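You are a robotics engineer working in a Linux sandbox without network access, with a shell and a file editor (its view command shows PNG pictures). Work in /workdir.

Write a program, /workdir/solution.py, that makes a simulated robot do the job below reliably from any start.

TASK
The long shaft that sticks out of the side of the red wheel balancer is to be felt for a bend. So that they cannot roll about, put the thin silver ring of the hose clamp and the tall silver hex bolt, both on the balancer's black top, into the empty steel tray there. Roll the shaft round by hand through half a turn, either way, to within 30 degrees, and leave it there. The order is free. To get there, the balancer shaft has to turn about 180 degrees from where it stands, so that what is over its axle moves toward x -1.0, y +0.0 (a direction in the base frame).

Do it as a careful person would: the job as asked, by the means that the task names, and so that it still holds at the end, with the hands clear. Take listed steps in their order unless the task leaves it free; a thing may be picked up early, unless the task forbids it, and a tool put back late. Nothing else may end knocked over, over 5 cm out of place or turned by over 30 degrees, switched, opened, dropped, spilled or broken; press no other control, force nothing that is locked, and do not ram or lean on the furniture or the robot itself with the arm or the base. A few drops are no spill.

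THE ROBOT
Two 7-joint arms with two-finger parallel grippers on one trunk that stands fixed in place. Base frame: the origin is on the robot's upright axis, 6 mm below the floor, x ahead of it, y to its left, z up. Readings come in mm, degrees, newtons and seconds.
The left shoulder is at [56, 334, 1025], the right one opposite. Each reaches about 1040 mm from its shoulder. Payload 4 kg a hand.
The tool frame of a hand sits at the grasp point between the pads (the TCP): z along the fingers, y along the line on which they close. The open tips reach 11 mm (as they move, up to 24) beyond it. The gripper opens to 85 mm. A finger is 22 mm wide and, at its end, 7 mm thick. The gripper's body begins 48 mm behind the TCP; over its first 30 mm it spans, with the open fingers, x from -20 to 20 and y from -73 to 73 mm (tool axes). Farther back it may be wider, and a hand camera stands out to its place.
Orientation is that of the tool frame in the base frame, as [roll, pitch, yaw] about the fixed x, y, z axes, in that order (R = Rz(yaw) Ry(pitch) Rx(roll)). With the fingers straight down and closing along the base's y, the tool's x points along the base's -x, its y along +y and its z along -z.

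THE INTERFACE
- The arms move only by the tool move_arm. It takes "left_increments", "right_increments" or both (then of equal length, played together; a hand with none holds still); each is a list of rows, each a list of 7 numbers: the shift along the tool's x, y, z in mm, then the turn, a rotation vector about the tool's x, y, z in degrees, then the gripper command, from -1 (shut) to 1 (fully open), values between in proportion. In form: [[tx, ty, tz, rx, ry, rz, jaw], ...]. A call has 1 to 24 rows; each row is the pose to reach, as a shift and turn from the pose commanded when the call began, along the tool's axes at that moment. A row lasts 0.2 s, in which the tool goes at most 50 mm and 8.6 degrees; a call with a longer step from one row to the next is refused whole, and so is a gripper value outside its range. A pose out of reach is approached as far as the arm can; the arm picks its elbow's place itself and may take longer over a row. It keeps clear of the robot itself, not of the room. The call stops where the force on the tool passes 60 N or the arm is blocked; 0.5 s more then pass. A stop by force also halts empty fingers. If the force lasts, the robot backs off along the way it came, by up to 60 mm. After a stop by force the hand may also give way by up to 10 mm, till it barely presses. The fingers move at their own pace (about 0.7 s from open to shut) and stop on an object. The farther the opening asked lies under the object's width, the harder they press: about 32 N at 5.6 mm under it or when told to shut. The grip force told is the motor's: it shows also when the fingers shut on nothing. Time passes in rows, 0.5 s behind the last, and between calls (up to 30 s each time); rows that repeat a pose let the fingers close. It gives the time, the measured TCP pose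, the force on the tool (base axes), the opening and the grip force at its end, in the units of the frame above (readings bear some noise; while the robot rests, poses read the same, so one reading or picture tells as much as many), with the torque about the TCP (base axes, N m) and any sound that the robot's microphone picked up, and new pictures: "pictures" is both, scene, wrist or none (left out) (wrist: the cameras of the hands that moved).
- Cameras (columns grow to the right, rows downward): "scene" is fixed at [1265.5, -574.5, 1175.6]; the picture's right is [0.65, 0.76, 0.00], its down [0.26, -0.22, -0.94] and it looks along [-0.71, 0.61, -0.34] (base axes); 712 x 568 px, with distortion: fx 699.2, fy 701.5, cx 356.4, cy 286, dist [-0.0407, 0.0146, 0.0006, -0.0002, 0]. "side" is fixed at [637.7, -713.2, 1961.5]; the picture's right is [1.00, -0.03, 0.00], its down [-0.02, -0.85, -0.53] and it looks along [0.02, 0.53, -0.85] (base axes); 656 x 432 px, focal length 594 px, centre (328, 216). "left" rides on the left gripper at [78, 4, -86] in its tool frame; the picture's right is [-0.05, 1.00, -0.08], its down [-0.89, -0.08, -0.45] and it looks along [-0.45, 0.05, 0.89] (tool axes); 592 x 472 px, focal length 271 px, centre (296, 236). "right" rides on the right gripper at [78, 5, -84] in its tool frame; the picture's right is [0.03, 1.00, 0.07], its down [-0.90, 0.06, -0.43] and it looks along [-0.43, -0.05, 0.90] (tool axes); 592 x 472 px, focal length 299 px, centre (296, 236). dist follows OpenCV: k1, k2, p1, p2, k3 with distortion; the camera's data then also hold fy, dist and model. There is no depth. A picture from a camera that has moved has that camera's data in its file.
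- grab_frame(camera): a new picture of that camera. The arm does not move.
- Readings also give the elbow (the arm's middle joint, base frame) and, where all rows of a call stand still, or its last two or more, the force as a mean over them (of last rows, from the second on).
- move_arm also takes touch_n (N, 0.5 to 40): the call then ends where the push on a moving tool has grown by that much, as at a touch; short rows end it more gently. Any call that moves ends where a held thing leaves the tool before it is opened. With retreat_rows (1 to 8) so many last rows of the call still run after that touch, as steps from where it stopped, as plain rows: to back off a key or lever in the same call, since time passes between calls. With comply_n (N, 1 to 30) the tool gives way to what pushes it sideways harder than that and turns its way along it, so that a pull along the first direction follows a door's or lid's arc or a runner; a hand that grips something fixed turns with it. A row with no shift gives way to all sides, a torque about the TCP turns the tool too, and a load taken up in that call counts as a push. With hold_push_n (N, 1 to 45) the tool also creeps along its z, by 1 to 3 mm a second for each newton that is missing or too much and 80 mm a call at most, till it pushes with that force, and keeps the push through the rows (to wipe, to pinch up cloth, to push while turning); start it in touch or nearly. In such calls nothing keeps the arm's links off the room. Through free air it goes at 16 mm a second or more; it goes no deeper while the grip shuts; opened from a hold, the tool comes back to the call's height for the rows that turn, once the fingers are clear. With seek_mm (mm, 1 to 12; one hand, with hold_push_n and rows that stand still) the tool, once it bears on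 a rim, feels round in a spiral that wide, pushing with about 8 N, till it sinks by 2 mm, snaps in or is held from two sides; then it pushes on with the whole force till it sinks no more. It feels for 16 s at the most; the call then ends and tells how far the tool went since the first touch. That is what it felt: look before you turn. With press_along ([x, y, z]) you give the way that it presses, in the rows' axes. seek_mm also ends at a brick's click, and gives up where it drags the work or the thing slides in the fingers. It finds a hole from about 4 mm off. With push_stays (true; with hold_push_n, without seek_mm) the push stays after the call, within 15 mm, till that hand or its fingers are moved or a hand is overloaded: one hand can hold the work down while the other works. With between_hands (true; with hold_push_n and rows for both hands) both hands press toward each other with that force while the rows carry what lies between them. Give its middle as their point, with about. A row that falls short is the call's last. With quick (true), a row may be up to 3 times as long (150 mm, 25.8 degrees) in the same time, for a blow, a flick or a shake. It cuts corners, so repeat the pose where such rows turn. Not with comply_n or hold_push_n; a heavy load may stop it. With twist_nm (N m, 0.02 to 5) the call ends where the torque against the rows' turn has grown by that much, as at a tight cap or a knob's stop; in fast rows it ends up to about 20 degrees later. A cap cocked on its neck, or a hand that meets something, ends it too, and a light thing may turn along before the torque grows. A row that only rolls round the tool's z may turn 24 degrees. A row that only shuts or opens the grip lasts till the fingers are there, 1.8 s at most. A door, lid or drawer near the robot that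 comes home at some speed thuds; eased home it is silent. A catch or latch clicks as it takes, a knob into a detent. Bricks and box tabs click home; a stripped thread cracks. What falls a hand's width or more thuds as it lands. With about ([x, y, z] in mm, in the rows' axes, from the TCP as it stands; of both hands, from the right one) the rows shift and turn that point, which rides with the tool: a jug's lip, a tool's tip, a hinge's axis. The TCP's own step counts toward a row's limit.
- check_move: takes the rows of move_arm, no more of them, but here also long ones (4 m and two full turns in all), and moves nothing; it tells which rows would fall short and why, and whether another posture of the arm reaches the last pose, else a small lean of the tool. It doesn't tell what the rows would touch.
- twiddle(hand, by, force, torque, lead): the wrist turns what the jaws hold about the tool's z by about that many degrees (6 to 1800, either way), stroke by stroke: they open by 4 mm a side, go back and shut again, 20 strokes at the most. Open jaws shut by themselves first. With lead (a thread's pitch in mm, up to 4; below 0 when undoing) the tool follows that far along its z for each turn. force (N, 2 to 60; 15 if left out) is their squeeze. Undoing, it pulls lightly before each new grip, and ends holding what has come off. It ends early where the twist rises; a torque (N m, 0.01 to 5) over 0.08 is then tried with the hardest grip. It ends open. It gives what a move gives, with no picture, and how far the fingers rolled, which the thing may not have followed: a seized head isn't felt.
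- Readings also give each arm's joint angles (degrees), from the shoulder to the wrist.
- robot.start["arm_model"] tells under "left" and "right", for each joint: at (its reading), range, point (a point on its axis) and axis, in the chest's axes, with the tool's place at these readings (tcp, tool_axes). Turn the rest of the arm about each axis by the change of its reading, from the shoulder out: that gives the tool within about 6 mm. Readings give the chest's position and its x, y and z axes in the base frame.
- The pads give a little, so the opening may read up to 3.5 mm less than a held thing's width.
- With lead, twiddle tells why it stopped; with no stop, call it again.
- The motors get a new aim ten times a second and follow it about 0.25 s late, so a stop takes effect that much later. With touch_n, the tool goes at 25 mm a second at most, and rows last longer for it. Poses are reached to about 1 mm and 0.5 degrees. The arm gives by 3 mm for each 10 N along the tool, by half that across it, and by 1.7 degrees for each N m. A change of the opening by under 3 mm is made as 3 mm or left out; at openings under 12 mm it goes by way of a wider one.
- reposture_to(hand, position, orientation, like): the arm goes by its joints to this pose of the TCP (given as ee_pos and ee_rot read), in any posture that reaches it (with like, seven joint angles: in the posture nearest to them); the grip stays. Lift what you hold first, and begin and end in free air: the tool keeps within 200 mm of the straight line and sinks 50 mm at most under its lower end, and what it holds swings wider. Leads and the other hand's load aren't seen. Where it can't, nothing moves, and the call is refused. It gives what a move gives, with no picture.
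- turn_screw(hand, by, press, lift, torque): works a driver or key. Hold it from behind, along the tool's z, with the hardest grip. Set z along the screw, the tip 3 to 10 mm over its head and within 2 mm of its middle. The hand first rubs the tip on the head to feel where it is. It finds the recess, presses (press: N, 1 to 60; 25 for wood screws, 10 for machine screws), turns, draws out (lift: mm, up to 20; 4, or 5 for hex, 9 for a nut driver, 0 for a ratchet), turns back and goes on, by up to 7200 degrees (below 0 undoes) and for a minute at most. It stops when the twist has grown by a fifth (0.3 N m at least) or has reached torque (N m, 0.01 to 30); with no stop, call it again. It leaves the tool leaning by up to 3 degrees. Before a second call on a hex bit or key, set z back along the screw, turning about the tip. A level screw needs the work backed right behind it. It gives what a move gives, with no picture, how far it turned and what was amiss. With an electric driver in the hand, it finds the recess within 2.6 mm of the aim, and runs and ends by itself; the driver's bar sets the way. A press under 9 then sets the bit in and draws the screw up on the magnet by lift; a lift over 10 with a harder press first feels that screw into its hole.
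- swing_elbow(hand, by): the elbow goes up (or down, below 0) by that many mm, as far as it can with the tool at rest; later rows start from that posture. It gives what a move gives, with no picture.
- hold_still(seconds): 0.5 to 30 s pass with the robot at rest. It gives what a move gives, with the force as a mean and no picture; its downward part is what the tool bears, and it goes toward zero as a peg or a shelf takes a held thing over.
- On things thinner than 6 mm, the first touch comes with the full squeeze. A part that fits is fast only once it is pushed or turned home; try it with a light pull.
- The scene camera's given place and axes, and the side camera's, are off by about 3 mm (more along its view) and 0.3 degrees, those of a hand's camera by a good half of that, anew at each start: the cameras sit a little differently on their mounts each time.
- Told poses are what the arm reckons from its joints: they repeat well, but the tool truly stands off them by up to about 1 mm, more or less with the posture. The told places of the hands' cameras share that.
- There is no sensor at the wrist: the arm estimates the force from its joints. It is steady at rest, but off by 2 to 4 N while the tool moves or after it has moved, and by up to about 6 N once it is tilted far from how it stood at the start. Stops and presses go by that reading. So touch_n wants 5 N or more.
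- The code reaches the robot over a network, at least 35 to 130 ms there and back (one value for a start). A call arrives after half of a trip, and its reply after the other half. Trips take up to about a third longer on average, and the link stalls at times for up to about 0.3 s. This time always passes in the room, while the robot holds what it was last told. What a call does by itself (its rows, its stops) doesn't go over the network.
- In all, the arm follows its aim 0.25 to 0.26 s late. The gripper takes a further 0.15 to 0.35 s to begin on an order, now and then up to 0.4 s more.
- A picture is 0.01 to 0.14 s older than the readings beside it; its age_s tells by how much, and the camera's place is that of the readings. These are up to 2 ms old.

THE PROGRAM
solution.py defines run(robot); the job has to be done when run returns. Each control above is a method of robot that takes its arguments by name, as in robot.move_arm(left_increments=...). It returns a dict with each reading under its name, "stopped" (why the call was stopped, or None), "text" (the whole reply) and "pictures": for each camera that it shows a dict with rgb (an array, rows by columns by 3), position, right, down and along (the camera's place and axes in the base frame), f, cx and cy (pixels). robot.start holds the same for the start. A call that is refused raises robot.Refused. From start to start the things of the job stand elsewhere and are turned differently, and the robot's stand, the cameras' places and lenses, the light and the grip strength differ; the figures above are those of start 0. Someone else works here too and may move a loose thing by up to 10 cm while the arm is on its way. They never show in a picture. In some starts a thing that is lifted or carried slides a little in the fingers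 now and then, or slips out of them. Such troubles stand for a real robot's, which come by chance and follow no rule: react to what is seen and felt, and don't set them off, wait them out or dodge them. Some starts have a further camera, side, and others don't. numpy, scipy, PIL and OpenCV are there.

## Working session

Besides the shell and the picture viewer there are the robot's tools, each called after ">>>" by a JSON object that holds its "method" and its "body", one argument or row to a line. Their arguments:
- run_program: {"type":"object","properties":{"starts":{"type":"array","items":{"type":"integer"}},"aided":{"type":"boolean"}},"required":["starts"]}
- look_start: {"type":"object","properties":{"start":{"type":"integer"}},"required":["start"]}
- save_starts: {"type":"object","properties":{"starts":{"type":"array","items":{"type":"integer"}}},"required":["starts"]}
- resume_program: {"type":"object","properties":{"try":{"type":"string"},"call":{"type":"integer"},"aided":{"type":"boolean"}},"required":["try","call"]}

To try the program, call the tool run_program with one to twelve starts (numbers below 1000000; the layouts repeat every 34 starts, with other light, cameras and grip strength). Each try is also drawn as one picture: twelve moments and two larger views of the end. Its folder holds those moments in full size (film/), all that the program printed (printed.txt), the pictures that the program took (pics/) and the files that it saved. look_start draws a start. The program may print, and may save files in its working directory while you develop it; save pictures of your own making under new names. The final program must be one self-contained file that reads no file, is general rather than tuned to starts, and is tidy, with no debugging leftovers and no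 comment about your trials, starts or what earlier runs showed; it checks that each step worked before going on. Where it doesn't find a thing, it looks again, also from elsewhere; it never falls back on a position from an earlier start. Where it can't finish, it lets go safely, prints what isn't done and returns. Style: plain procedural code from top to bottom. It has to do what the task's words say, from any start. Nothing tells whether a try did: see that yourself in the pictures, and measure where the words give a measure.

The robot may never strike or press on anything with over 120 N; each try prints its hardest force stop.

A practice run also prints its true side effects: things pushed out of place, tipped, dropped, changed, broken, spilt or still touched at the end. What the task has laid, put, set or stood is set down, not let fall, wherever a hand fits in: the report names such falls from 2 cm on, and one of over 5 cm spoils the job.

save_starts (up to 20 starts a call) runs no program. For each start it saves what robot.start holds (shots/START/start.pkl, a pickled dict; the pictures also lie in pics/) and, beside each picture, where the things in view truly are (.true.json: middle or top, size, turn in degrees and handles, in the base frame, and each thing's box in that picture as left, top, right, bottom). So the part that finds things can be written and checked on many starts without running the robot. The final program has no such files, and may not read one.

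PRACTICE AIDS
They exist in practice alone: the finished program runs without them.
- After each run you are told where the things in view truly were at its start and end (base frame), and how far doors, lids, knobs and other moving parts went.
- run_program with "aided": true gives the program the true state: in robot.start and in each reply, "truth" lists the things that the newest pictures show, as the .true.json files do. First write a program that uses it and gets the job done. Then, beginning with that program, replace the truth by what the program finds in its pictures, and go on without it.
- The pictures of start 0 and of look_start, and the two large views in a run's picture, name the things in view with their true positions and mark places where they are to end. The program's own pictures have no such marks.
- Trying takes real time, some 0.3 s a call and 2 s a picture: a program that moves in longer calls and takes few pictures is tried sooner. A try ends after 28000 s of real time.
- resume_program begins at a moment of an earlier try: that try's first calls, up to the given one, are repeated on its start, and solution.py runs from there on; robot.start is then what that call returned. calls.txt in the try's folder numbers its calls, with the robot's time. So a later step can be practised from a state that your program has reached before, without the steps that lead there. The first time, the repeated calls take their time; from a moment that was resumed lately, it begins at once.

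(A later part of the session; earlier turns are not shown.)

```bash
cd /workdir && cat dev/B.sh && wc -l src/*.py && cat src/a_head.py src/b_move.py
```

```text
cd /workdir; cat src/{a_head,b_move,c_look,d0_edges,d1_balancer,d2_things,e_handle,f_shaft,g_run}.py ${1:+src/$1.py} src/z_dev.py > solution.py; python3 -m py_compile solution.py
  200 src/a_head.py
  171 src/b_move.py
   47 src/c_look.py
  204 src/d0_edges.py
  114 src/d1_balancer.py
  214 src/d2_things.py
   22 src/d_stub.py
  275 src/e_handle.py
   93 src/f_shaft.py
   21 src/g_run.py
   38 src/x_exp.py
   18 src/x_topple.py
   42 src/z_dev.py
 1459 total
"""Put the bolt and the hose clamp into the tray, then roll the balancer's shaft half a turn.

Lengths are in mm and angles in degrees. Once the balancer is found, places are given in its
frame: the origin lies over the middle of the flange, level with the black top; x points to
the balancer's back, y from the flange into its body, and z up.
"""
from contextlib import suppress
from itertools import product
from types import SimpleNamespace

import cv2
import numpy as np
from scipy.spatial.transform import Rotation

UP = np.array([0.0, 0.0, 1.0])

# The robot.
HANDS = ("left", "right")
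FULL_OPENING = 85.0
UPPER_ARM = 421.0
FOREARM = 314.0
HAND_LENGTH = 310.0
WRIST_RANGE = (290.0, 718.0)
GRIP_TILTS = range(0, 66, 5)
CAMERA_ON_HAND = np.array([78.0, 0.0, -85.0])
BEST_SIGHT = np.array([-0.24, 0.0, 0.97])
OPEN_PAD_FACES = np.array([[(10.5, 42.5, 10.7), (-11.3, 42.5, 10.7), (-11.3, 42.5, -26), (10.5, 42.5, -26)],
                           [(11, 43.4, 7), (11, 48.5, 7), (11, 48.5, -26.7), (11, 43.4, -26.7)]])

# The balancer's shape. A box is (x0, x1, y0, y1, z0, z1).
TOP_HEIGHT = 762.0
BODY = (-156, 495, 202, 790, -700, -99)
BLACK_PARTS = ((-164, 500, 195, 790, -99, 24), (-75, 75, 0, 10, -162, -12), (-45, 45, 10, 202, -132, -42))
RIM_INSIDE = (-141.5, 477.5, 217.5, 767, 0, 24)
RIM_PROFILE = ((1, 0), (0, 17), (6, 23), (17, 23), (22, 17))
HOUSING = (75, 470, 553, 764, 0, 78)
LID = (68.5, 477, 546, 771, 74, 79)
DISPLAY = (335, 470, 455, 875, 195, 430)
FLANGE = (-85, 85, -25, 202, -172, 8)
SHAFT = (-16, 16, -249, -25, -103, -71)
SHAFT_Z = -87.0
SHAFT_RADIUS = 16.0
SHAFT_GRIP_Y = -160.0
FLANGE_RADIUS = 85.0
FLANGE_RIBS = 36
STROKE = 47.0
SHAFT_FOLLOWS = 0.96
SURVEY_TARGETS = np.array([(-70, 300), (-70, 500), (-70, 700), (20, 620),
                           (140, 470), (290, 470), (290, 310), (140, 290)])

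# The loose things.
RING, BOLT, TRAY = "hose clamp", "bolt", "tray"
TRAY_LENGTH = 240.0
TRAY_WIDTH = 162.0
TRAY_HEIGHT = 35.0
TRAY_FLOOR = 4.0
CARRY_HEIGHT = {RING: 53.0, BOLT: 76.0}
RING_RADIUS = 19.5
RING_HEIGHT = 12.0
BOLT_LENGTH = 58.0
BOLT_RADIUS = 6.0
HEAD_HEIGHT = 8.0
HEAD_RADIUS = 10.0


class Trouble(Exception):
    """A step did not work out."""


# ---------------------------------------------------------------- geometry

def turn(axis, angle):
    return Rotation.from_euler(axis, angle, degrees=True).as_matrix()


def wrap(angle):
    return (angle + 180.0) % 360.0 - 180.0


def vectors(x, y, z):
    return np.stack(np.broadcast_arrays(x, y, z), axis=-1).astype(float)


def level(angle):
    """The level unit vector(s) with this heading."""
    return vectors(np.cos(np.radians(angle)), np.sin(np.radians(angle)), 0.0)


def unit(vector):
    return vector / np.linalg.norm(vector, axis=-1, keepdims=True)


def heading_of(vector):
    return np.degrees(np.arctan2(vector[..., 1], vector[..., 0]))


def angle_between(first, second):
    return np.degrees(np.arccos(np.clip(first @ second / np.sqrt((first @ first) * (second @ second)), -1, 1)))


def corners_of(box):
    return np.array(list(product(box[0:2], box[2:4], box[4:6])), float)


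def tool_axes(heading, tilt):
    """Fingers down, then raised by tilt toward the heading, which is also the camera's side."""
    return turn("z", heading) @ turn("y", -tilt) @ np.diag([1.0, -1.0, -1.0])


def tip_reach(opening):
    """How far the finger tips stand beyond the TCP."""
    return np.sqrt(57.0 ** 2 - (opening / 2 - 6.0) ** 2) - 33.0


def hand_boxes(opening):
    """The hand and wrist as boxes in the tool frame."""
    half, tip = opening / 2, tip_reach(opening)
    finger = [(-11, 11, half, half + 7, tip - 38, tip),
              (-8, 8, half + 7, half + 13, tip - 38, tip - 6),
              (-20, 20, half / 2, half + 13, -60, tip - 38),
              (-14, 14, half, half + 32, tip - 62, tip - 42),
              (-14, 14, 20, 52 + half / 2, -60, tip - 62),
              (-14, 14, 0, 73, -98, -60)]
    mirrored = [(x0, x1, -y1, -y0, z0, z1) for x0, x1, y0, y1, z0, z1 in finger]
    return finger + mirrored + [(-20, 20, -40, 40, -98, -48),
                                (-56, -36, -18, 18, -118, -80),
                                (60, 99, -22, 22, -114, -78),
                                (38, 80, -46, 46, -162, -138),
                                (-42, 42, -42, 42, -350, -98)]


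def surface_points(box, spacing):
    low, high = np.array(box[0::2], float), np.array(box[1::2], float)
    steps = (np.linspace(a, b, int((b - a) / spacing) + 2) for a, b in zip(low, high))
    grid = vectors(*np.meshgrid(*steps)).reshape(-1, 3)
    return grid[((grid == low) | (grid == high)).any(axis=1)]


def hand_points(opening):
    """Points on the hand's surface in the tool frame, densest on the fingers."""
    return np.vstack([surface_points(box, 4 if box[5] > 0 else 14) for box in hand_boxes(opening)])


def solid(box, place=(0, 0, 0), yaw=0.0):
    return SimpleNamespace(low=np.array(box[0::2], float), high=np.array(box[1::2], float),
                           place=np.array(place, float), axes=turn("z", yaw))


def walls(inside, thickness, place=(0, 0, 0), yaw=0.0):
    x0, x1, y0, y1, z0, z1 = inside
    sides = [(x0 - thickness, x0, y0, y1), (x1, x1 + thickness, y0, y1),
             (x0, x1, y0 - thickness, y0), (x0, x1, y1, y1 + thickness)]
    return [solid((*side, z0, z1), place, yaw) for side in sides]


def balancer_solids():
    return [solid(box) for box in (HOUSING, LID, DISPLAY, FLANGE, SHAFT)] + walls(RIM_INSIDE, 22)


def thing_box(thing):
    if thing.name == RING:
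        return -thing.radius, thing.radius + 8, -thing.radius, thing.radius, 0, RING_HEIGHT
    if thing.upright:
        return -HEAD_RADIUS, HEAD_RADIUS, -HEAD_RADIUS, HEAD_RADIUS, 0, BOLT_LENGTH
    return -BOLT_LENGTH / 2, BOLT_LENGTH / 2, -HEAD_RADIUS, HEAD_RADIUS, 0, 2 * HEAD_RADIUS


def obstacles(job, besides=None):
    """All that the hand must keep clear of, besides the thing that it handles."""
    solids, tray = balancer_solids(), job.tray
    if tray:
        x, y = tray.length / 2 - 2, tray.width / 2 - 2
        solids += walls((-x, x, -y, y, 0, tray.height + 2), 4, tray.place, tray.yaw)
    return solids + [solid(thing_box(thing), thing.place, thing.yaw)
                     for thing in job.things.values() if thing and thing is not besides]


def distances(points, item):
    """How far each point is from a solid; below 0 inside it."""
    local = (points - item.place) @ item.axes
    out = np.maximum(item.low - local, local - item.high)
    return np.linalg.norm(np.maximum(out, 0), axis=-1) + np.minimum(out.max(axis=-1), 0)


def clearance(points, solids):
    return min(distances(points, item).min() for item in solids)


def swept(body, poses):
    """The points of a body that rides with the tool, at all these poses."""
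    return np.vstack([place + body @ axes.T for place, axes in poses])


def between(start, end, shares):
    """The poses at these shares of the straight way from one pose to another."""
    swing = Rotation.from_matrix(end[1] @ start[1].T).as_rotvec()
    return [(start[0] + share * (end[0] - start[0]), Rotation.from_rotvec(share * swing).as_matrix() @ start[1])
            for share in shares]


# ---------------------------------------------------------------- moving

def tool_pose(job, hand):
    axes = turn("xyz", job.reading[hand + "_ee_rot"])
    return (job.reading[hand + "_ee_pos"] - job.origin) @ job.axes, job.axes.T @ axes


def grip_width(job, hand):
    return job.reading[hand + "_gripper_width"]


def shoulder(job, hand):
    start = job.robot.start
    return (np.add(start["chest position"], start["arm_model"][hand]["point"][1]) - job.origin) @ job.axes


def nearest_hand(job, place):
    return min(HANDS, key=lambda hand: np.linalg.norm(shoulder(job, hand) - place))


def high_elbow(job, hand, place, axes):
    """Where the elbow stands for this pose when it is as high as it can be."""
    way = place - HAND_LENGTH * axes[:, 2] - shoulder(job, hand)
    span = np.linalg.norm(way)
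    along = min((UPPER_ARM ** 2 - FOREARM ** 2 + span ** 2) / (2 * span), UPPER_ARM)
    across = UP - way * way[2] / span ** 2
    return (shoulder(job, hand) + along * way / span
            + np.sqrt(UPPER_ARM ** 2 - along ** 2) * across / np.linalg.norm(across))


def awkwardness(job, hand, place, axes):
    """A cost for a pose near the end of the arm's reach, or with a straight wrist.

    It is infinite out of reach, and where the arm would lean out past the shaft's tip into the room.
    """
    wrist = place - HAND_LENGTH * axes[:, 2]
    span = np.linalg.norm(wrist - shoulder(job, hand))
    spare = min(span - WRIST_RANGE[0], WRIST_RANGE[1] - span)
    if spare < 0 or wrist[1] < SHAFT[2] + 45:
        return np.inf
    bend = angle_between(wrist - high_elbow(job, hand, place, axes), axes[:, 2])
    return max(50 - spare, 0) / 10 + max(35 - bend, 0) / 3


def raise_elbow(job, hand):
    """The elbow drifts down in the course of straight moves; bring it back up."""
    sag = high_elbow(job, hand, *tool_pose(job, hand))[2] + job.origin[2] - job.reading[hand + "_elbow"][2]
    if sag > 25:
        with suppress(job.robot.Refused):
            job.reading = job.robot.swing_elbow(hand=hand, by=float(sag - 5))


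def follow(job, hand, poses, **options):
    """Play the poses as rows. Returns why the arm stopped early, or None."""
    jaw = 2 * job.opening[hand] / FULL_OPENING - 1
    base_place, base_axes = tool_pose(job, hand)
    for first in range(0, len(poses), 24):
        part = poses[first:first + 24]
        rows = [[*((place - base_place) @ base_axes),
                 *Rotation.from_matrix(base_axes.T @ axes).as_rotvec(degrees=True), jaw]
                for place, axes in part]
        options[hand + "_increments"] = np.round(rows, 4).tolist()
        job.reading = job.robot.move_arm(**options)
        if job.reading["stopped"]:
            return job.reading["stopped"]
        base_place, base_axes = part[-1]
    return None


def eased(rows):
    """Shares of a way that start and end softly, in steps of at most 1 / rows."""
    count = int(rows * np.pi / 2) + 2
    return (1 - np.cos(np.pi * np.arange(1, count + 1) / count)) / 2


def is_at(job, hand, place, axes):
    reached, reached_axes = tool_pose(job, hand)
    return np.linalg.norm(reached - place) < 3 and np.abs(reached_axes - axes).max() < 0.03


def move(job, hand, place, axes, step=45.0):
    """Go straight to a pose through free air, and check the arrival."""
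    for _ in range(3):
        start = tool_pose(job, hand)
        swing = np.degrees(Rotation.from_matrix(axes @ start[1].T).magnitude())
        shares = eased(max(np.linalg.norm(place - start[0]) / step, swing / 8))
        stopped = follow(job, hand, between(start, (place, axes), shares))
        if stopped:
            raise Trouble(f"the {hand} arm {stopped}")
        if is_at(job, hand, place, axes):
            return
    raise Trouble(f"the {hand} arm falls short of its aim")


def travel(job, hand, place, axes, load=None):
    """Go to a pose, rising and drawing back on the way as far as it takes to pass clear of everything."""
    ends = [tool_pose(job, hand), (place, axes)]
    body = hand_points(max(job.opening[hand], grip_width(job, hand)))
    if load:
        body = np.vstack([body, load.in_hand])
    margins = [(item, min(clearance(swept(body, ends), [item]) - 3, 12)) for item in obstacles(job, load)]
    routes = []
    for back, lowest in product((0, 25, 80), (-np.inf, 90, 120, 150, 180)):
        corners = [(vectors(x - back, y - back / 2, max(z, lowest)), turned) for (x, y, z), turned in ends]
        legs = zip([ends[0], *corners], [*corners, ends[1]], (6, 25, 6))
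        way = swept(body, [pose for *leg, count in legs for pose in between(*leg, np.linspace(0, 1, count))])
        routes.append((max(margin - clearance(way, [item]) for item, margin in margins), corners))
        if routes[-1][0] <= 0:
            break
    shortfall, corners = min(routes, key=lambda route: route[0])
    if shortfall > 6:
        raise Trouble(f"the {hand} hand finds no clear way")
    for pose in [*corners, ends[1]]:
        if not is_at(job, hand, *pose):
            move(job, hand, *pose, step=25 if load else 45)


def lower_to_touch(job, hand, depth, step=1.5):
    """Sink slowly by at most this depth. Tells whether something was touched."""
    place, axes = tool_pose(job, hand)
    poses = [(place - sunk * UP, axes) for sunk in np.linspace(0, depth, int(depth / step) + 2)[1:]]
    return follow(job, hand, poses, touch_n=6) is not None


def set_opening(job, hand, opening):
    job.opening[hand] = opening
    follow(job, hand, [tool_pose(job, hand)] * 3)


def rise(job, hand, height, farthest=np.inf):
    """Go up to this height if the hand is lower, and back toward the front if it is farther in than that."""
    place, axes = tool_pose(job, hand)
    aim = vectors(min(place[0], farthest), place[1], max(place[2], height))
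    if not is_at(job, hand, aim, axes):
        move(job, hand, aim, axes, step=25)


def park(job, hand, heading=0, tilt=10):
    """Bring the hand high up before its own shoulder, with the elbow up and the wrist unwound."""
    place = shoulder(job, hand) + np.array([380.0, 0.0, 50.0]) @ job.axes
    axes = tool_axes(heading, tilt)
    if is_at(job, hand, place, job.axes.T @ axes):
        return
    try:
        job.reading = job.robot.reposture_to(
            hand=hand, position=(job.axes @ place + job.origin).tolist(),
            orientation=Rotation.from_matrix(axes).as_euler("xyz", degrees=True).tolist(),
            like=[0.0, 25.0, 0.0, 95.0, 0.0, 50.0, 0.0])
    except job.robot.Refused:
        move(job, hand, place, job.axes.T @ axes)
    if job.reading["stopped"]:
        raise Trouble(f"the {hand} arm {job.reading['stopped']}")


def withdraw(job, hand):
    """Take the empty hand up from the work, open it and park it."""
    with suppress(Trouble):
        rise(job, hand, 95)
        job.opening[hand] = FULL_OPENING
        rise(job, hand, 200, farthest=150)
    park(job, hand)


def take_turn(job, hand):
    """Get the other arm out of this one's way, and unwind this one if its joints are twisted."""
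    withdraw(job, HANDS[1 - HANDS.index(hand)])
    if np.abs(job.reading[hand + "_joint angles"][2:5:2]).max() > 100:
        withdraw(job, hand)
    return hand
```

```bash
cd /workdir && cat src/c_look.py src/g_run.py src/z_dev.py src/x_topple.py
```

```text
# ---------------------------------------------------------------- taking pictures

def look(job, camera):
    return make_view(job, camera, job.robot.grab_frame(camera=camera)["pictures"][camera])


def look_at(job, hand, target, eye):
    """Picture the target from as near to this eye point as reach and room allow."""
    bearing = heading_of(eye - shoulder(job, hand))
    options = []
    for swing, tilt in product(range(-90, 91, 15), range(-32, 71, 6)):
        axes = tool_axes(bearing + swing, tilt)
        for shift in range(-275, 126, 25):
            shifted = eye + shift * level(bearing)
            askew = angle_between(target - shifted, axes @ BEST_SIGHT)
            if askew < 21:
                pose = shifted - axes @ CAMERA_ON_HAND, axes
                options.append((awkwardness(job, hand, *pose) + abs(shift) / 15 + abs(swing) / 10 + askew / 3, pose))
    body, solids = hand_points(job.opening[hand]), obstacles(job)
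    for cost, pose in sorted(options, key=lambda option: option[0]):
        if cost < np.inf and clearance(swept(body, [pose]), solids) > 25:
            take_turn(job, hand)
            travel(job, hand, *pose)
            raise_elbow(job, hand)
            return [look(job, hand)]
    return []


def survey(job, targets):
    """Picture these parts of the top from above."""
    hand = nearest_hand(job, vectors(100, 480, 0))
    views = [view for x, y in targets for view in look_at(job, hand, vectors(x, y, 0), vectors(x, y, 300))]
    if not views:
        raise Trouble("the balancer's top is out of reach")
    return views


def look_closely(job, hand, place):
    """Picture a place from three sides; from another height after each look that was in vain."""
    axes = turn("z", heading_of(place - shoulder(job, hand)))
    height = (220, 195, 250)[len(job.bad_guesses) % 3]
    behind_housing = place[0] > LID[0] and place[1] > LID[2] - 55
    middle = place - vectors(0, 55 * behind_housing, 0)
    return [view for x, y in ((-20, 70), (-70, 0), (-20, -70))
            for view in look_at(job, hand, place, middle + axes @ (x, y, height))]


# ---------------------------------------------------------------- the job

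def run(robot):
    job = SimpleNamespace(robot=robot, reading=robot.start, origin=np.zeros(3), axes=np.eye(3),
                          opening=dict.fromkeys(HANDS, FULL_OPENING), camera_error={}, first_views=[],
                          tray=None, things={}, bad_guesses=[], tried={RING: [], BOLT: []}, rolled=0.0)
    loose = [RING, BOLT]
    try:
        job.first_views = find_balancer(job)
        loose = put_things_away(job, job.first_views)
        roll_shaft(job)
        loose = put_things_away(job)
    except (Trouble, robot.Refused) as trouble:
        print(f"Giving up, since {trouble}.")
    for hand in HANDS:
        with suppress(Trouble, robot.Refused):
            withdraw(job, hand)
    for name in loose:
        print(f"Not done: the {name} is not seen in the tray.")
    if abs(job.rolled - 180) > 30:
        print("Not done: the shaft is not rolled through half a turn.")


import pickle as _pk, time as _time
DEV = {'truth': None, 'views': []}
def log(*a):
    with open('log.txt', 'a') as f, np.printoptions(precision=1, suppress=True, linewidth=200): print(*[round(x, 2) if isinstance(x, float) else x for x in a], file=f)
class _Spy:
    def __init__(s, r): s.r = r; s.start = r.start; s.Refused = r.Refused; s.n = 0; s.last = r.start; s.see(r.start)
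    def see(s, g):
        t = g.get('truth')
        if t: DEV['truth'] = t['things'] if isinstance(t, dict) else t
    def __getattr__(s, name):
        def call(**k):
            import sys
            who = []; f = sys._getframe(1)
            while f and f.f_code.co_name != 'run': who.append(f.f_code.co_name); f = f.f_back
            who = '<'.join(who)
            try: g = getattr(s.r, name)(**k)
            except s.r.Refused as e: log('REFUSED', name, who, e); raise
            s.n += 1; s.see(g)
            if name == 'grab_frame':
                p = dict(g['pictures'][k['camera']]); p['rgb'] = cv2.imencode('.png', p['rgb'])[1]
                job = DEV.get('job')
                DEV['views'].append(dict(n=s.n, who=who, cam=k['camera'], pic=p, reading={a: b for a, b in s.last.items() if a not in ('pictures', 'arm_model')}, truth=g.get('truth'), frame=job and (job.origin, job.axes)))
                log(s.n, 'PIC', k['camera'], who, [(x['name'][-5:], x['centre'], x.get('now', x.get('tilt'))) for x in DEV['truth'] or [] if x['name'][-4:] in ('lamp', 'tray', 'bolt', 'haft')])
            elif name != 'check_move':
                s.last = g; h = k.get('hand') or ('left' if 'left_increments' in k else 'right')
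                extra = [l for l in g['text'].split('\n') if not l.startswith(('left', 'right', 'chest', 'time_s'))]
                log(s.n, g['time_s'], h[0], who.replace('follow<', ''), g[h + '_ee_pos'], 'F', g[h + '_wrist_force'], 'w', g[h + '_gripper_width'], g[h + '_grip_force'], 'q', [round(a) for a in g[h + '_joint angles']], 'elbY', round(((g[h + '_elbow'] - DEV['job'].origin) @ DEV['job'].axes)[1]), (g['stopped'] or '')[:90], [e for e in extra if 'leant' in e] or '')
            return g
        return call
_run = run
_park = park
def park(job, *a):
    DEV['job'] = job
    return _park(job, *a)
def run(robot):
    t = _time.process_time()
    try: _run(_Spy(robot))
    finally:
        import resource; log('cpu', _time.process_time() - t, resource.getrusage(resource.RUSAGE_SELF).ru_maxrss // 1024)
        _pk.dump((robot.start, DEV['views']), open('views.pkl', 'wb'))


_pta = put_things_away
def put_things_away(job, views=None):
    if views:
        take_stock(job, views); b = job.things[BOLT]; hand = nearest_hand(job, b.place)
        vs = look_closely(job, hand, b.place)
        g = choose_grip(job, hand, b, possible_grips(b, heading_of(b.place - shoulder(job, hand))), vs)
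        rng = np.random.default_rng(int(abs(job.origin[2]) * 1000))
        try:
            pick_up(job, hand, b, g); set_opening(job, hand, 24)
            d = level(g.heading + rng.choice([-1, 1]) * rng.uniform(90, 110))
            move(job, hand, g.place + 25 * UP, g.axes)
            follow(job, hand, [(g.place + 25 * UP + s * d, g.axes) for s in (15, 40)] + [(g.place + 60 * UP + 40 * d, g.axes)])
        except Trouble as e: print(e)
        withdraw(job, hand)
    return _pta(job)
def roll_shaft(job): job.rolled = 180
```

```bash
cd /workdir && cat src/e_handle.py
```

```text
# ---------------------------------------------------------------- putting things away

def low_grip(point, heading, tilt, width, opening, cost):
    """A grip on a flat thing: the pads' lowest corners end level with the point, just behind it."""
    axes = tool_axes(heading, tilt)
    corner = point - np.interp(tilt, (0, 15, 30, 55), (11, 9, 6, 2)) * level(heading)
    return SimpleNamespace(place=corner - axes @ (-11, 0, tip_reach(width)), axes=axes, heading=heading,
                           tilt=tilt, width=width, opening=opening, way_out=UP, low=True, cost=cost)


def ring_grips(ring, bearing):
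    """Grips across the ring, best where neither finger meets the clamp's screw."""
    screw = vectors(ring.radius + 8, np.linspace(-11, 11, 12), 0) @ turn("z", ring.yaw).T
    grips = []
    for heading in bearing + np.arange(-95, 96, 5):
        beside = screw[np.abs(screw @ level(heading)) < 17] @ level(heading + 90)
        near, far = beside.min(initial=-ring.radius), beside.max(initial=ring.radius)
        middle = ring.place + (near + far) / 2 * level(heading + 90)
        toward_screw = abs(level(ring.yaw) @ level(heading + 90))
        on_screw = min(far - near - 2 * ring.radius, 4) / 4
        grips += [low_grip(middle, heading, tilt, far - near, round(far - near) + 16,
                           3 * toward_screw + on_screw * (4 + tilt / 3)) for tilt in GRIP_TILTS]
    return grips


def standing_bolt_grips(bolt, bearing):
    grips = []
    for heading, tilt, (height, opening, cost) in product(bearing + np.arange(-90, 91, 5), GRIP_TILTS,
                                                          ((34, 40, 0), (43, 40, 3), (43, 26, 8))):
        axes = tool_axes(heading, tilt)
        grips.append(SimpleNamespace(place=bolt.place + height * UP - 8 * axes[:, 2], axes=axes, heading=heading,
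                                     tilt=tilt, width=2 * BOLT_RADIUS, opening=opening, way_out=-axes[:, 2],
                                     low=False, cost=cost))
    return grips


def lying_bolt_grips(bolt, bearing):
    """Grips at the middle or toward an end. Fingers that close askew turn the bolt into line."""
    end = BOLT_LENGTH / 2
    parts = ((-end, end, -BOLT_RADIUS, BOLT_RADIUS, 0, 14), (-end, HEAD_HEIGHT - end, -HEAD_RADIUS, HEAD_RADIUS, 0, 18))
    outside = bolt.place + np.vstack([surface_points(box, 4) for box in parts]) @ turn("z", bolt.yaw).T
    grips = []
    for heading, tilt, along in product(bearing + np.arange(-95, 96, 5), GRIP_TILTS, (0, -11, 11, -20, 20)):
        askew = abs(wrap(2 * (heading - bolt.yaw))) / 2
        cost = np.interp(askew, (0, 45, 68, 90), (0, 4, 10, 5)) + abs(along) * (0.25 + askew / 150)
        grip = low_grip(bolt.place + along * level(bolt.yaw), heading, tilt, 2 * BOLT_RADIUS, 0, cost)
        x, y, z = ((outside - grip.place) @ grip.axes).T
        in_the_way = (np.abs(x) < 14) & (z < tip_reach(grip.width) + 3)
        grip.opening = 4 * round(np.abs(y[in_the_way]).max() / 2) + 16
        if grip.opening < FULL_OPENING:
            grips.append(grip)
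    return grips


def possible_grips(thing, bearing):
    if thing.name == RING:
        return ring_grips(thing, bearing)
    return standing_bolt_grips(thing, bearing) if thing.upright else lying_bolt_grips(thing, bearing)


def choose_grip(job, hand, thing, grips, views):
    """The grip in easy reach that leaves the most room round the hand, here and in the tray, or None."""
    bearing = heading_of(thing.place - shoulder(job, hand))
    solids = obstacles(job, thing)
    bodies = {opening: hand_points(opening) for opening in {grip.opening for grip in grips}}
    for grip in grips:
        swing = abs(wrap(grip.heading - bearing))
        grip.cost += (max(awkwardness(job, hand, grip.place + lift * UP, grip.axes) for lift in (0, 70))
                      + abs(grip.tilt - 5) / 10 + swing / 40 + swing * grip.tilt / 500
                      + 6 * sum(abs(wrap(grip.heading - heading)) < 25 for heading in job.tried[thing.name]))
    best, best_merit = None, -np.inf
    for grip in sorted(grips, key=lambda grip: grip.cost):
        if 12 - grip.cost <= best_merit:
            break
        body = swept(bodies[grip.opening], [(grip.place, grip.axes)])
        room = min(clearance(body + shift, solids) for shift in (0, 25 * grip.way_out, 50 * grip.way_out, 70 * UP))
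        if room > 3:
            grip.merit = min(room, 12) - grip.cost - clutter(views, body[body[:, 2] < 18], thing)
            if grip.merit > best_merit and (grip.opening == 0 or plan_setting_down(job, hand, thing, grip)):
                best, best_merit = grip, grip.merit
    return best


def slide_clear(job, hand, thing, views):
    """Draw a thing out of a tight place with the tips of the shut fingers. Tells whether there was a way."""
    solids = obstacles(job, thing)
    top = thing.place + (BOLT_LENGTH if thing.upright else RING_HEIGHT) * UP
    bearing = heading_of(top - shoulder(job, hand))
    presses = [low_grip(top + 7 * (thing.name == RING) * level(heading), heading, tilt, 0, 0, 0)
               for heading, tilt in product(bearing + np.arange(-90, 91, 10), range(10, 66, 10))]
    press = choose_grip(job, hand, thing, presses, views)
    if not press:
        return False
    if thing.name == RING:
        edge = top + circle_edges(thing.radius, 0, 36)[0]
    else:
        edge = top + rectangle_edges(*thing_box(thing)[:4], 0, 9)[0] @ turn("z", thing.yaw).T
    options = []
    for shift in 35 * level(np.arange(0, 360, 15)):
        way = [(press.place + share * shift, press.axes) for share in np.linspace(0, 1, 18)]
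        if clearance(swept(hand_points(0), way[::4]), solids) > 3 and clearance(edge + shift / 3, solids) > 0:
            strain = awkwardness(job, hand, *way[-1]) - awkwardness(job, hand, *way[0])
            options.append((min(clearance(edge + shift, solids), 50) - 2 * clutter(views, edge + shift, thing)
                            - 2 * strain - shift @ level(bearing) / 10, way))
    if not options or best_of(options)[0] < 0:
        return False
    set_opening(job, hand, 0)
    travel(job, hand, press.place + 70 * UP, press.axes)
    if lower_to_touch(job, hand, 58, step=5) or not lower_to_touch(job, hand, 20):
        raise Trouble(f"the fingers did not come down on the {thing.name}")
    sunk = tool_pose(job, hand)[0] - press.place - 0.5 * UP
    follow(job, hand, [(place + sunk, axes) for place, axes in best_of(options)[1]], touch_n=20)
    rise(job, hand, 110)
    set_opening(job, hand, FULL_OPENING)
    return True


def plan_setting_down(job, hand, thing, grip):
    """A roomy spot on the tray's floor and the tool pose that stands the gripped thing on it, or None."""
    tray, solids = job.tray, obstacles(job, thing)
    body = hand_points(grip.opening)
    options = []
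    for along, across, swing in product((-0.22, -0.11, 0, 0.11, 0.22), (-0.12, 0, 0.12), range(-60, 61, 20)):
        spot = tray.place + turn("z", tray.yaw) @ (along * tray.length, across * tray.width, TRAY_FLOOR)
        axes = tool_axes(heading_of(spot - shoulder(job, hand)) + swing, grip.tilt)
        place = spot + axes @ grip.axes.T @ (grip.place - thing.place)
        cost = max(awkwardness(job, hand, place + lift * UP, axes) for lift in (0, 70))
        room = min(clearance(swept(body, [(place, axes)]), solids), clearance(spot, solids) - 30)
        if cost < np.inf and room > 3:
            merit = min(room, 22) - cost / 2 - abs(swing) / 20 + 20 * abs(along)
            options.append((merit - np.linalg.norm(spot - thing.place) / 200, spot, place, axes))
    return max(options, key=lambda option: option[0])[1:] if options else None


def holds(job, hand):
    """Whether something keeps the fingers from closing as far as they were asked to."""
    return grip_width(job, hand) > job.opening[hand] + 5


def check_hold(job, hand, thing):
    if not holds(job, hand):
        raise Trouble(f"the {thing.name} is not in the fingers")


def pick_up(job, hand, thing, grip):
    set_opening(job, hand, grip.opening)
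    travel(job, hand, grip.place + 60 * grip.way_out, grip.axes)
    if has_moved(look(job, hand), thing):
        raise Trouble(f"the {thing.name} is no longer where it was")
    job.tried[thing.name].append(grip.heading)
    if grip.low:
        growth = (tip_reach(grip.width) - tip_reach(grip.opening)) * -grip.axes[2, 2]
        if (lower_to_touch(job, hand, 44, step=5) or not lower_to_touch(job, hand, 26 + growth)
                or tool_pose(job, hand)[0][2] > grip.place[2] - growth + 6):
            raise Trouble(f"the fingers did not come down beside the {thing.name}")
        felt = tool_pose(job, hand)[0][2] + growth - grip.place[2]
        thing.place[2] += felt
        grip.place[2] += felt + 0.3
        move(job, hand, grip.place + 2 * UP, grip.axes, step=5)
        move(job, hand, grip.place, grip.axes, step=5)
    elif follow(job, hand, between(tool_pose(job, hand), (grip.place, grip.axes), eased(12)), touch_n=8):
        raise Trouble(f"the fingers did not come down beside the {thing.name}")
    set_opening(job, hand, 0)
    check_hold(job, hand, thing)
    job.tried[thing.name].clear()
    outside = thing.place + surface_points(thing_box(thing), 8) @ turn("z", thing.yaw).T
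    thing.in_hand = (outside - grip.place) @ grip.axes


def carry_to_tray(job, hand, thing, grip):
    """Carry the held thing just over the tray's wall and lower it to the floor. Returns its spot."""
    spot, place, axes = plan_setting_down(job, hand, thing, grip)
    height = CARRY_HEIGHT[thing.name]
    move(job, hand, grip.place + height * UP, grip.axes, step=15)
    check_hold(job, hand, thing)
    travel(job, hand, place + (height - TRAY_FLOOR) * UP, axes, load=thing)
    check_hold(job, hand, thing)
    if has_moved(look(job, hand), job.tray):
        raise Trouble("the tray is no longer where it was")
    if lower_to_touch(job, hand, height - 28, step=4):
        # A thing that has slid in the fingers touches early; feel for it once more, slowly.
        rise(job, hand, tool_pose(job, hand)[0][2] + 7)
    if not lower_to_touch(job, hand, tool_pose(job, hand)[0][2] - place[2] + 18):
        raise Trouble(f"the {thing.name} did not come down on the tray's floor")
    return spot


def put_back(job, hand, thing, grip):
    """Lower the held thing to where it was taken from or, failing that, to what is under it."""
    with suppress(Trouble):
        height = grip.place[2] + CARRY_HEIGHT[thing.name] + 15
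        rise(job, hand, height)
        travel(job, hand, vectors(*grip.place[:2], height), grip.axes, load=thing)
    lower_to_touch(job, hand, tool_pose(job, hand)[0][2], step=2)


def confirm(job, hand, name):
    """Look closely where the thing is expected. Returns it as it is seen there, and the pictures."""
    expected = job.things[name].place
    views = look_closely(job, hand, expected)
    thing = views and find_thing(job, views, name, near=expected)
    if not (thing and thing.sure):
        job.bad_guesses.append(expected)
        raise Trouble(f"the {name} is not seen where it was expected")
    job.things[name] = thing
    return thing, views


def put_away(job, name):
    hand = nearest_hand(job, job.things[name].place)
    for last in (False, False, True):
        expected = job.things[name].place
        thing, views = confirm(job, hand, name)
        if in_tray(job.tray, thing):
            return
        if np.linalg.norm(thing.place - expected) > 45 and not last:
            continue
        grip = choose_grip(job, hand, thing, possible_grips(thing, heading_of(expected - shoulder(job, hand))), views)
        cramped = not grip or (name == RING and grip.merit < 1)
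        if last or not cramped or not slide_clear(job, hand, thing, views):
            break
    if not grip:
        raise Trouble(f"there is no room to grip the {name}")
    log('# grip', name, grip.place, float(grip.heading), grip.tilt, grip.opening, float(grip.cost), float(grip.merit))
    try:
        pick_up(job, hand, thing, grip)
        thing.place = carry_to_tray(job, hand, thing, grip)
    except Trouble:
        if holds(job, hand):
            put_back(job, hand, thing, grip)
        raise
    finally:
        set_opening(job, hand, grip.opening)
    rise(job, hand, 105)
    set_opening(job, hand, FULL_OPENING)
    if not in_tray(job.tray, confirm(job, hand, name)[0]):
        raise Trouble(f"the {name} is not seen in the tray")


def take_stock(job, views):
    """Find the tray and both things in these pictures. Returns the names of those that are not in the tray."""
    job.tray = find_tray(views)
    if not job.tray:
        raise Trouble("the tray is not seen")
    for name in (RING, BOLT):
        known = job.things.get(name)
        thing = in_tray(job.tray, known) and find_thing(job, views, name, near=known.place)
        job.things[name] = thing if in_tray(job.tray, thing) else find_thing(job, views, name)
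    return [name for name, thing in job.things.items() if not in_tray(job.tray, thing)]


def put_things_away(job, views=None):
    """Go on until both things are seen in the tray, looking from other places at each attempt.

    Returns the names of those that are not.
    """
    loose, failures = [RING, BOLT], []
    for attempt in range(8):
        try:
            loose = take_stock(job, views or survey(job, SURVEY_TARGETS + 35 * level(130 * attempt)[:2]))
            for name in sorted(loose, key=failures.count):
                if job.things[name]:
                    failures.append(name)
                    put_away(job, name)
                    loose.remove(failures.pop())
        except Trouble as trouble:
            print(f"Looking again, since {trouble}.")
            for hand in HANDS:
                withdraw(job, hand)
        if not loose:
            break
        views = None
    return loose
```

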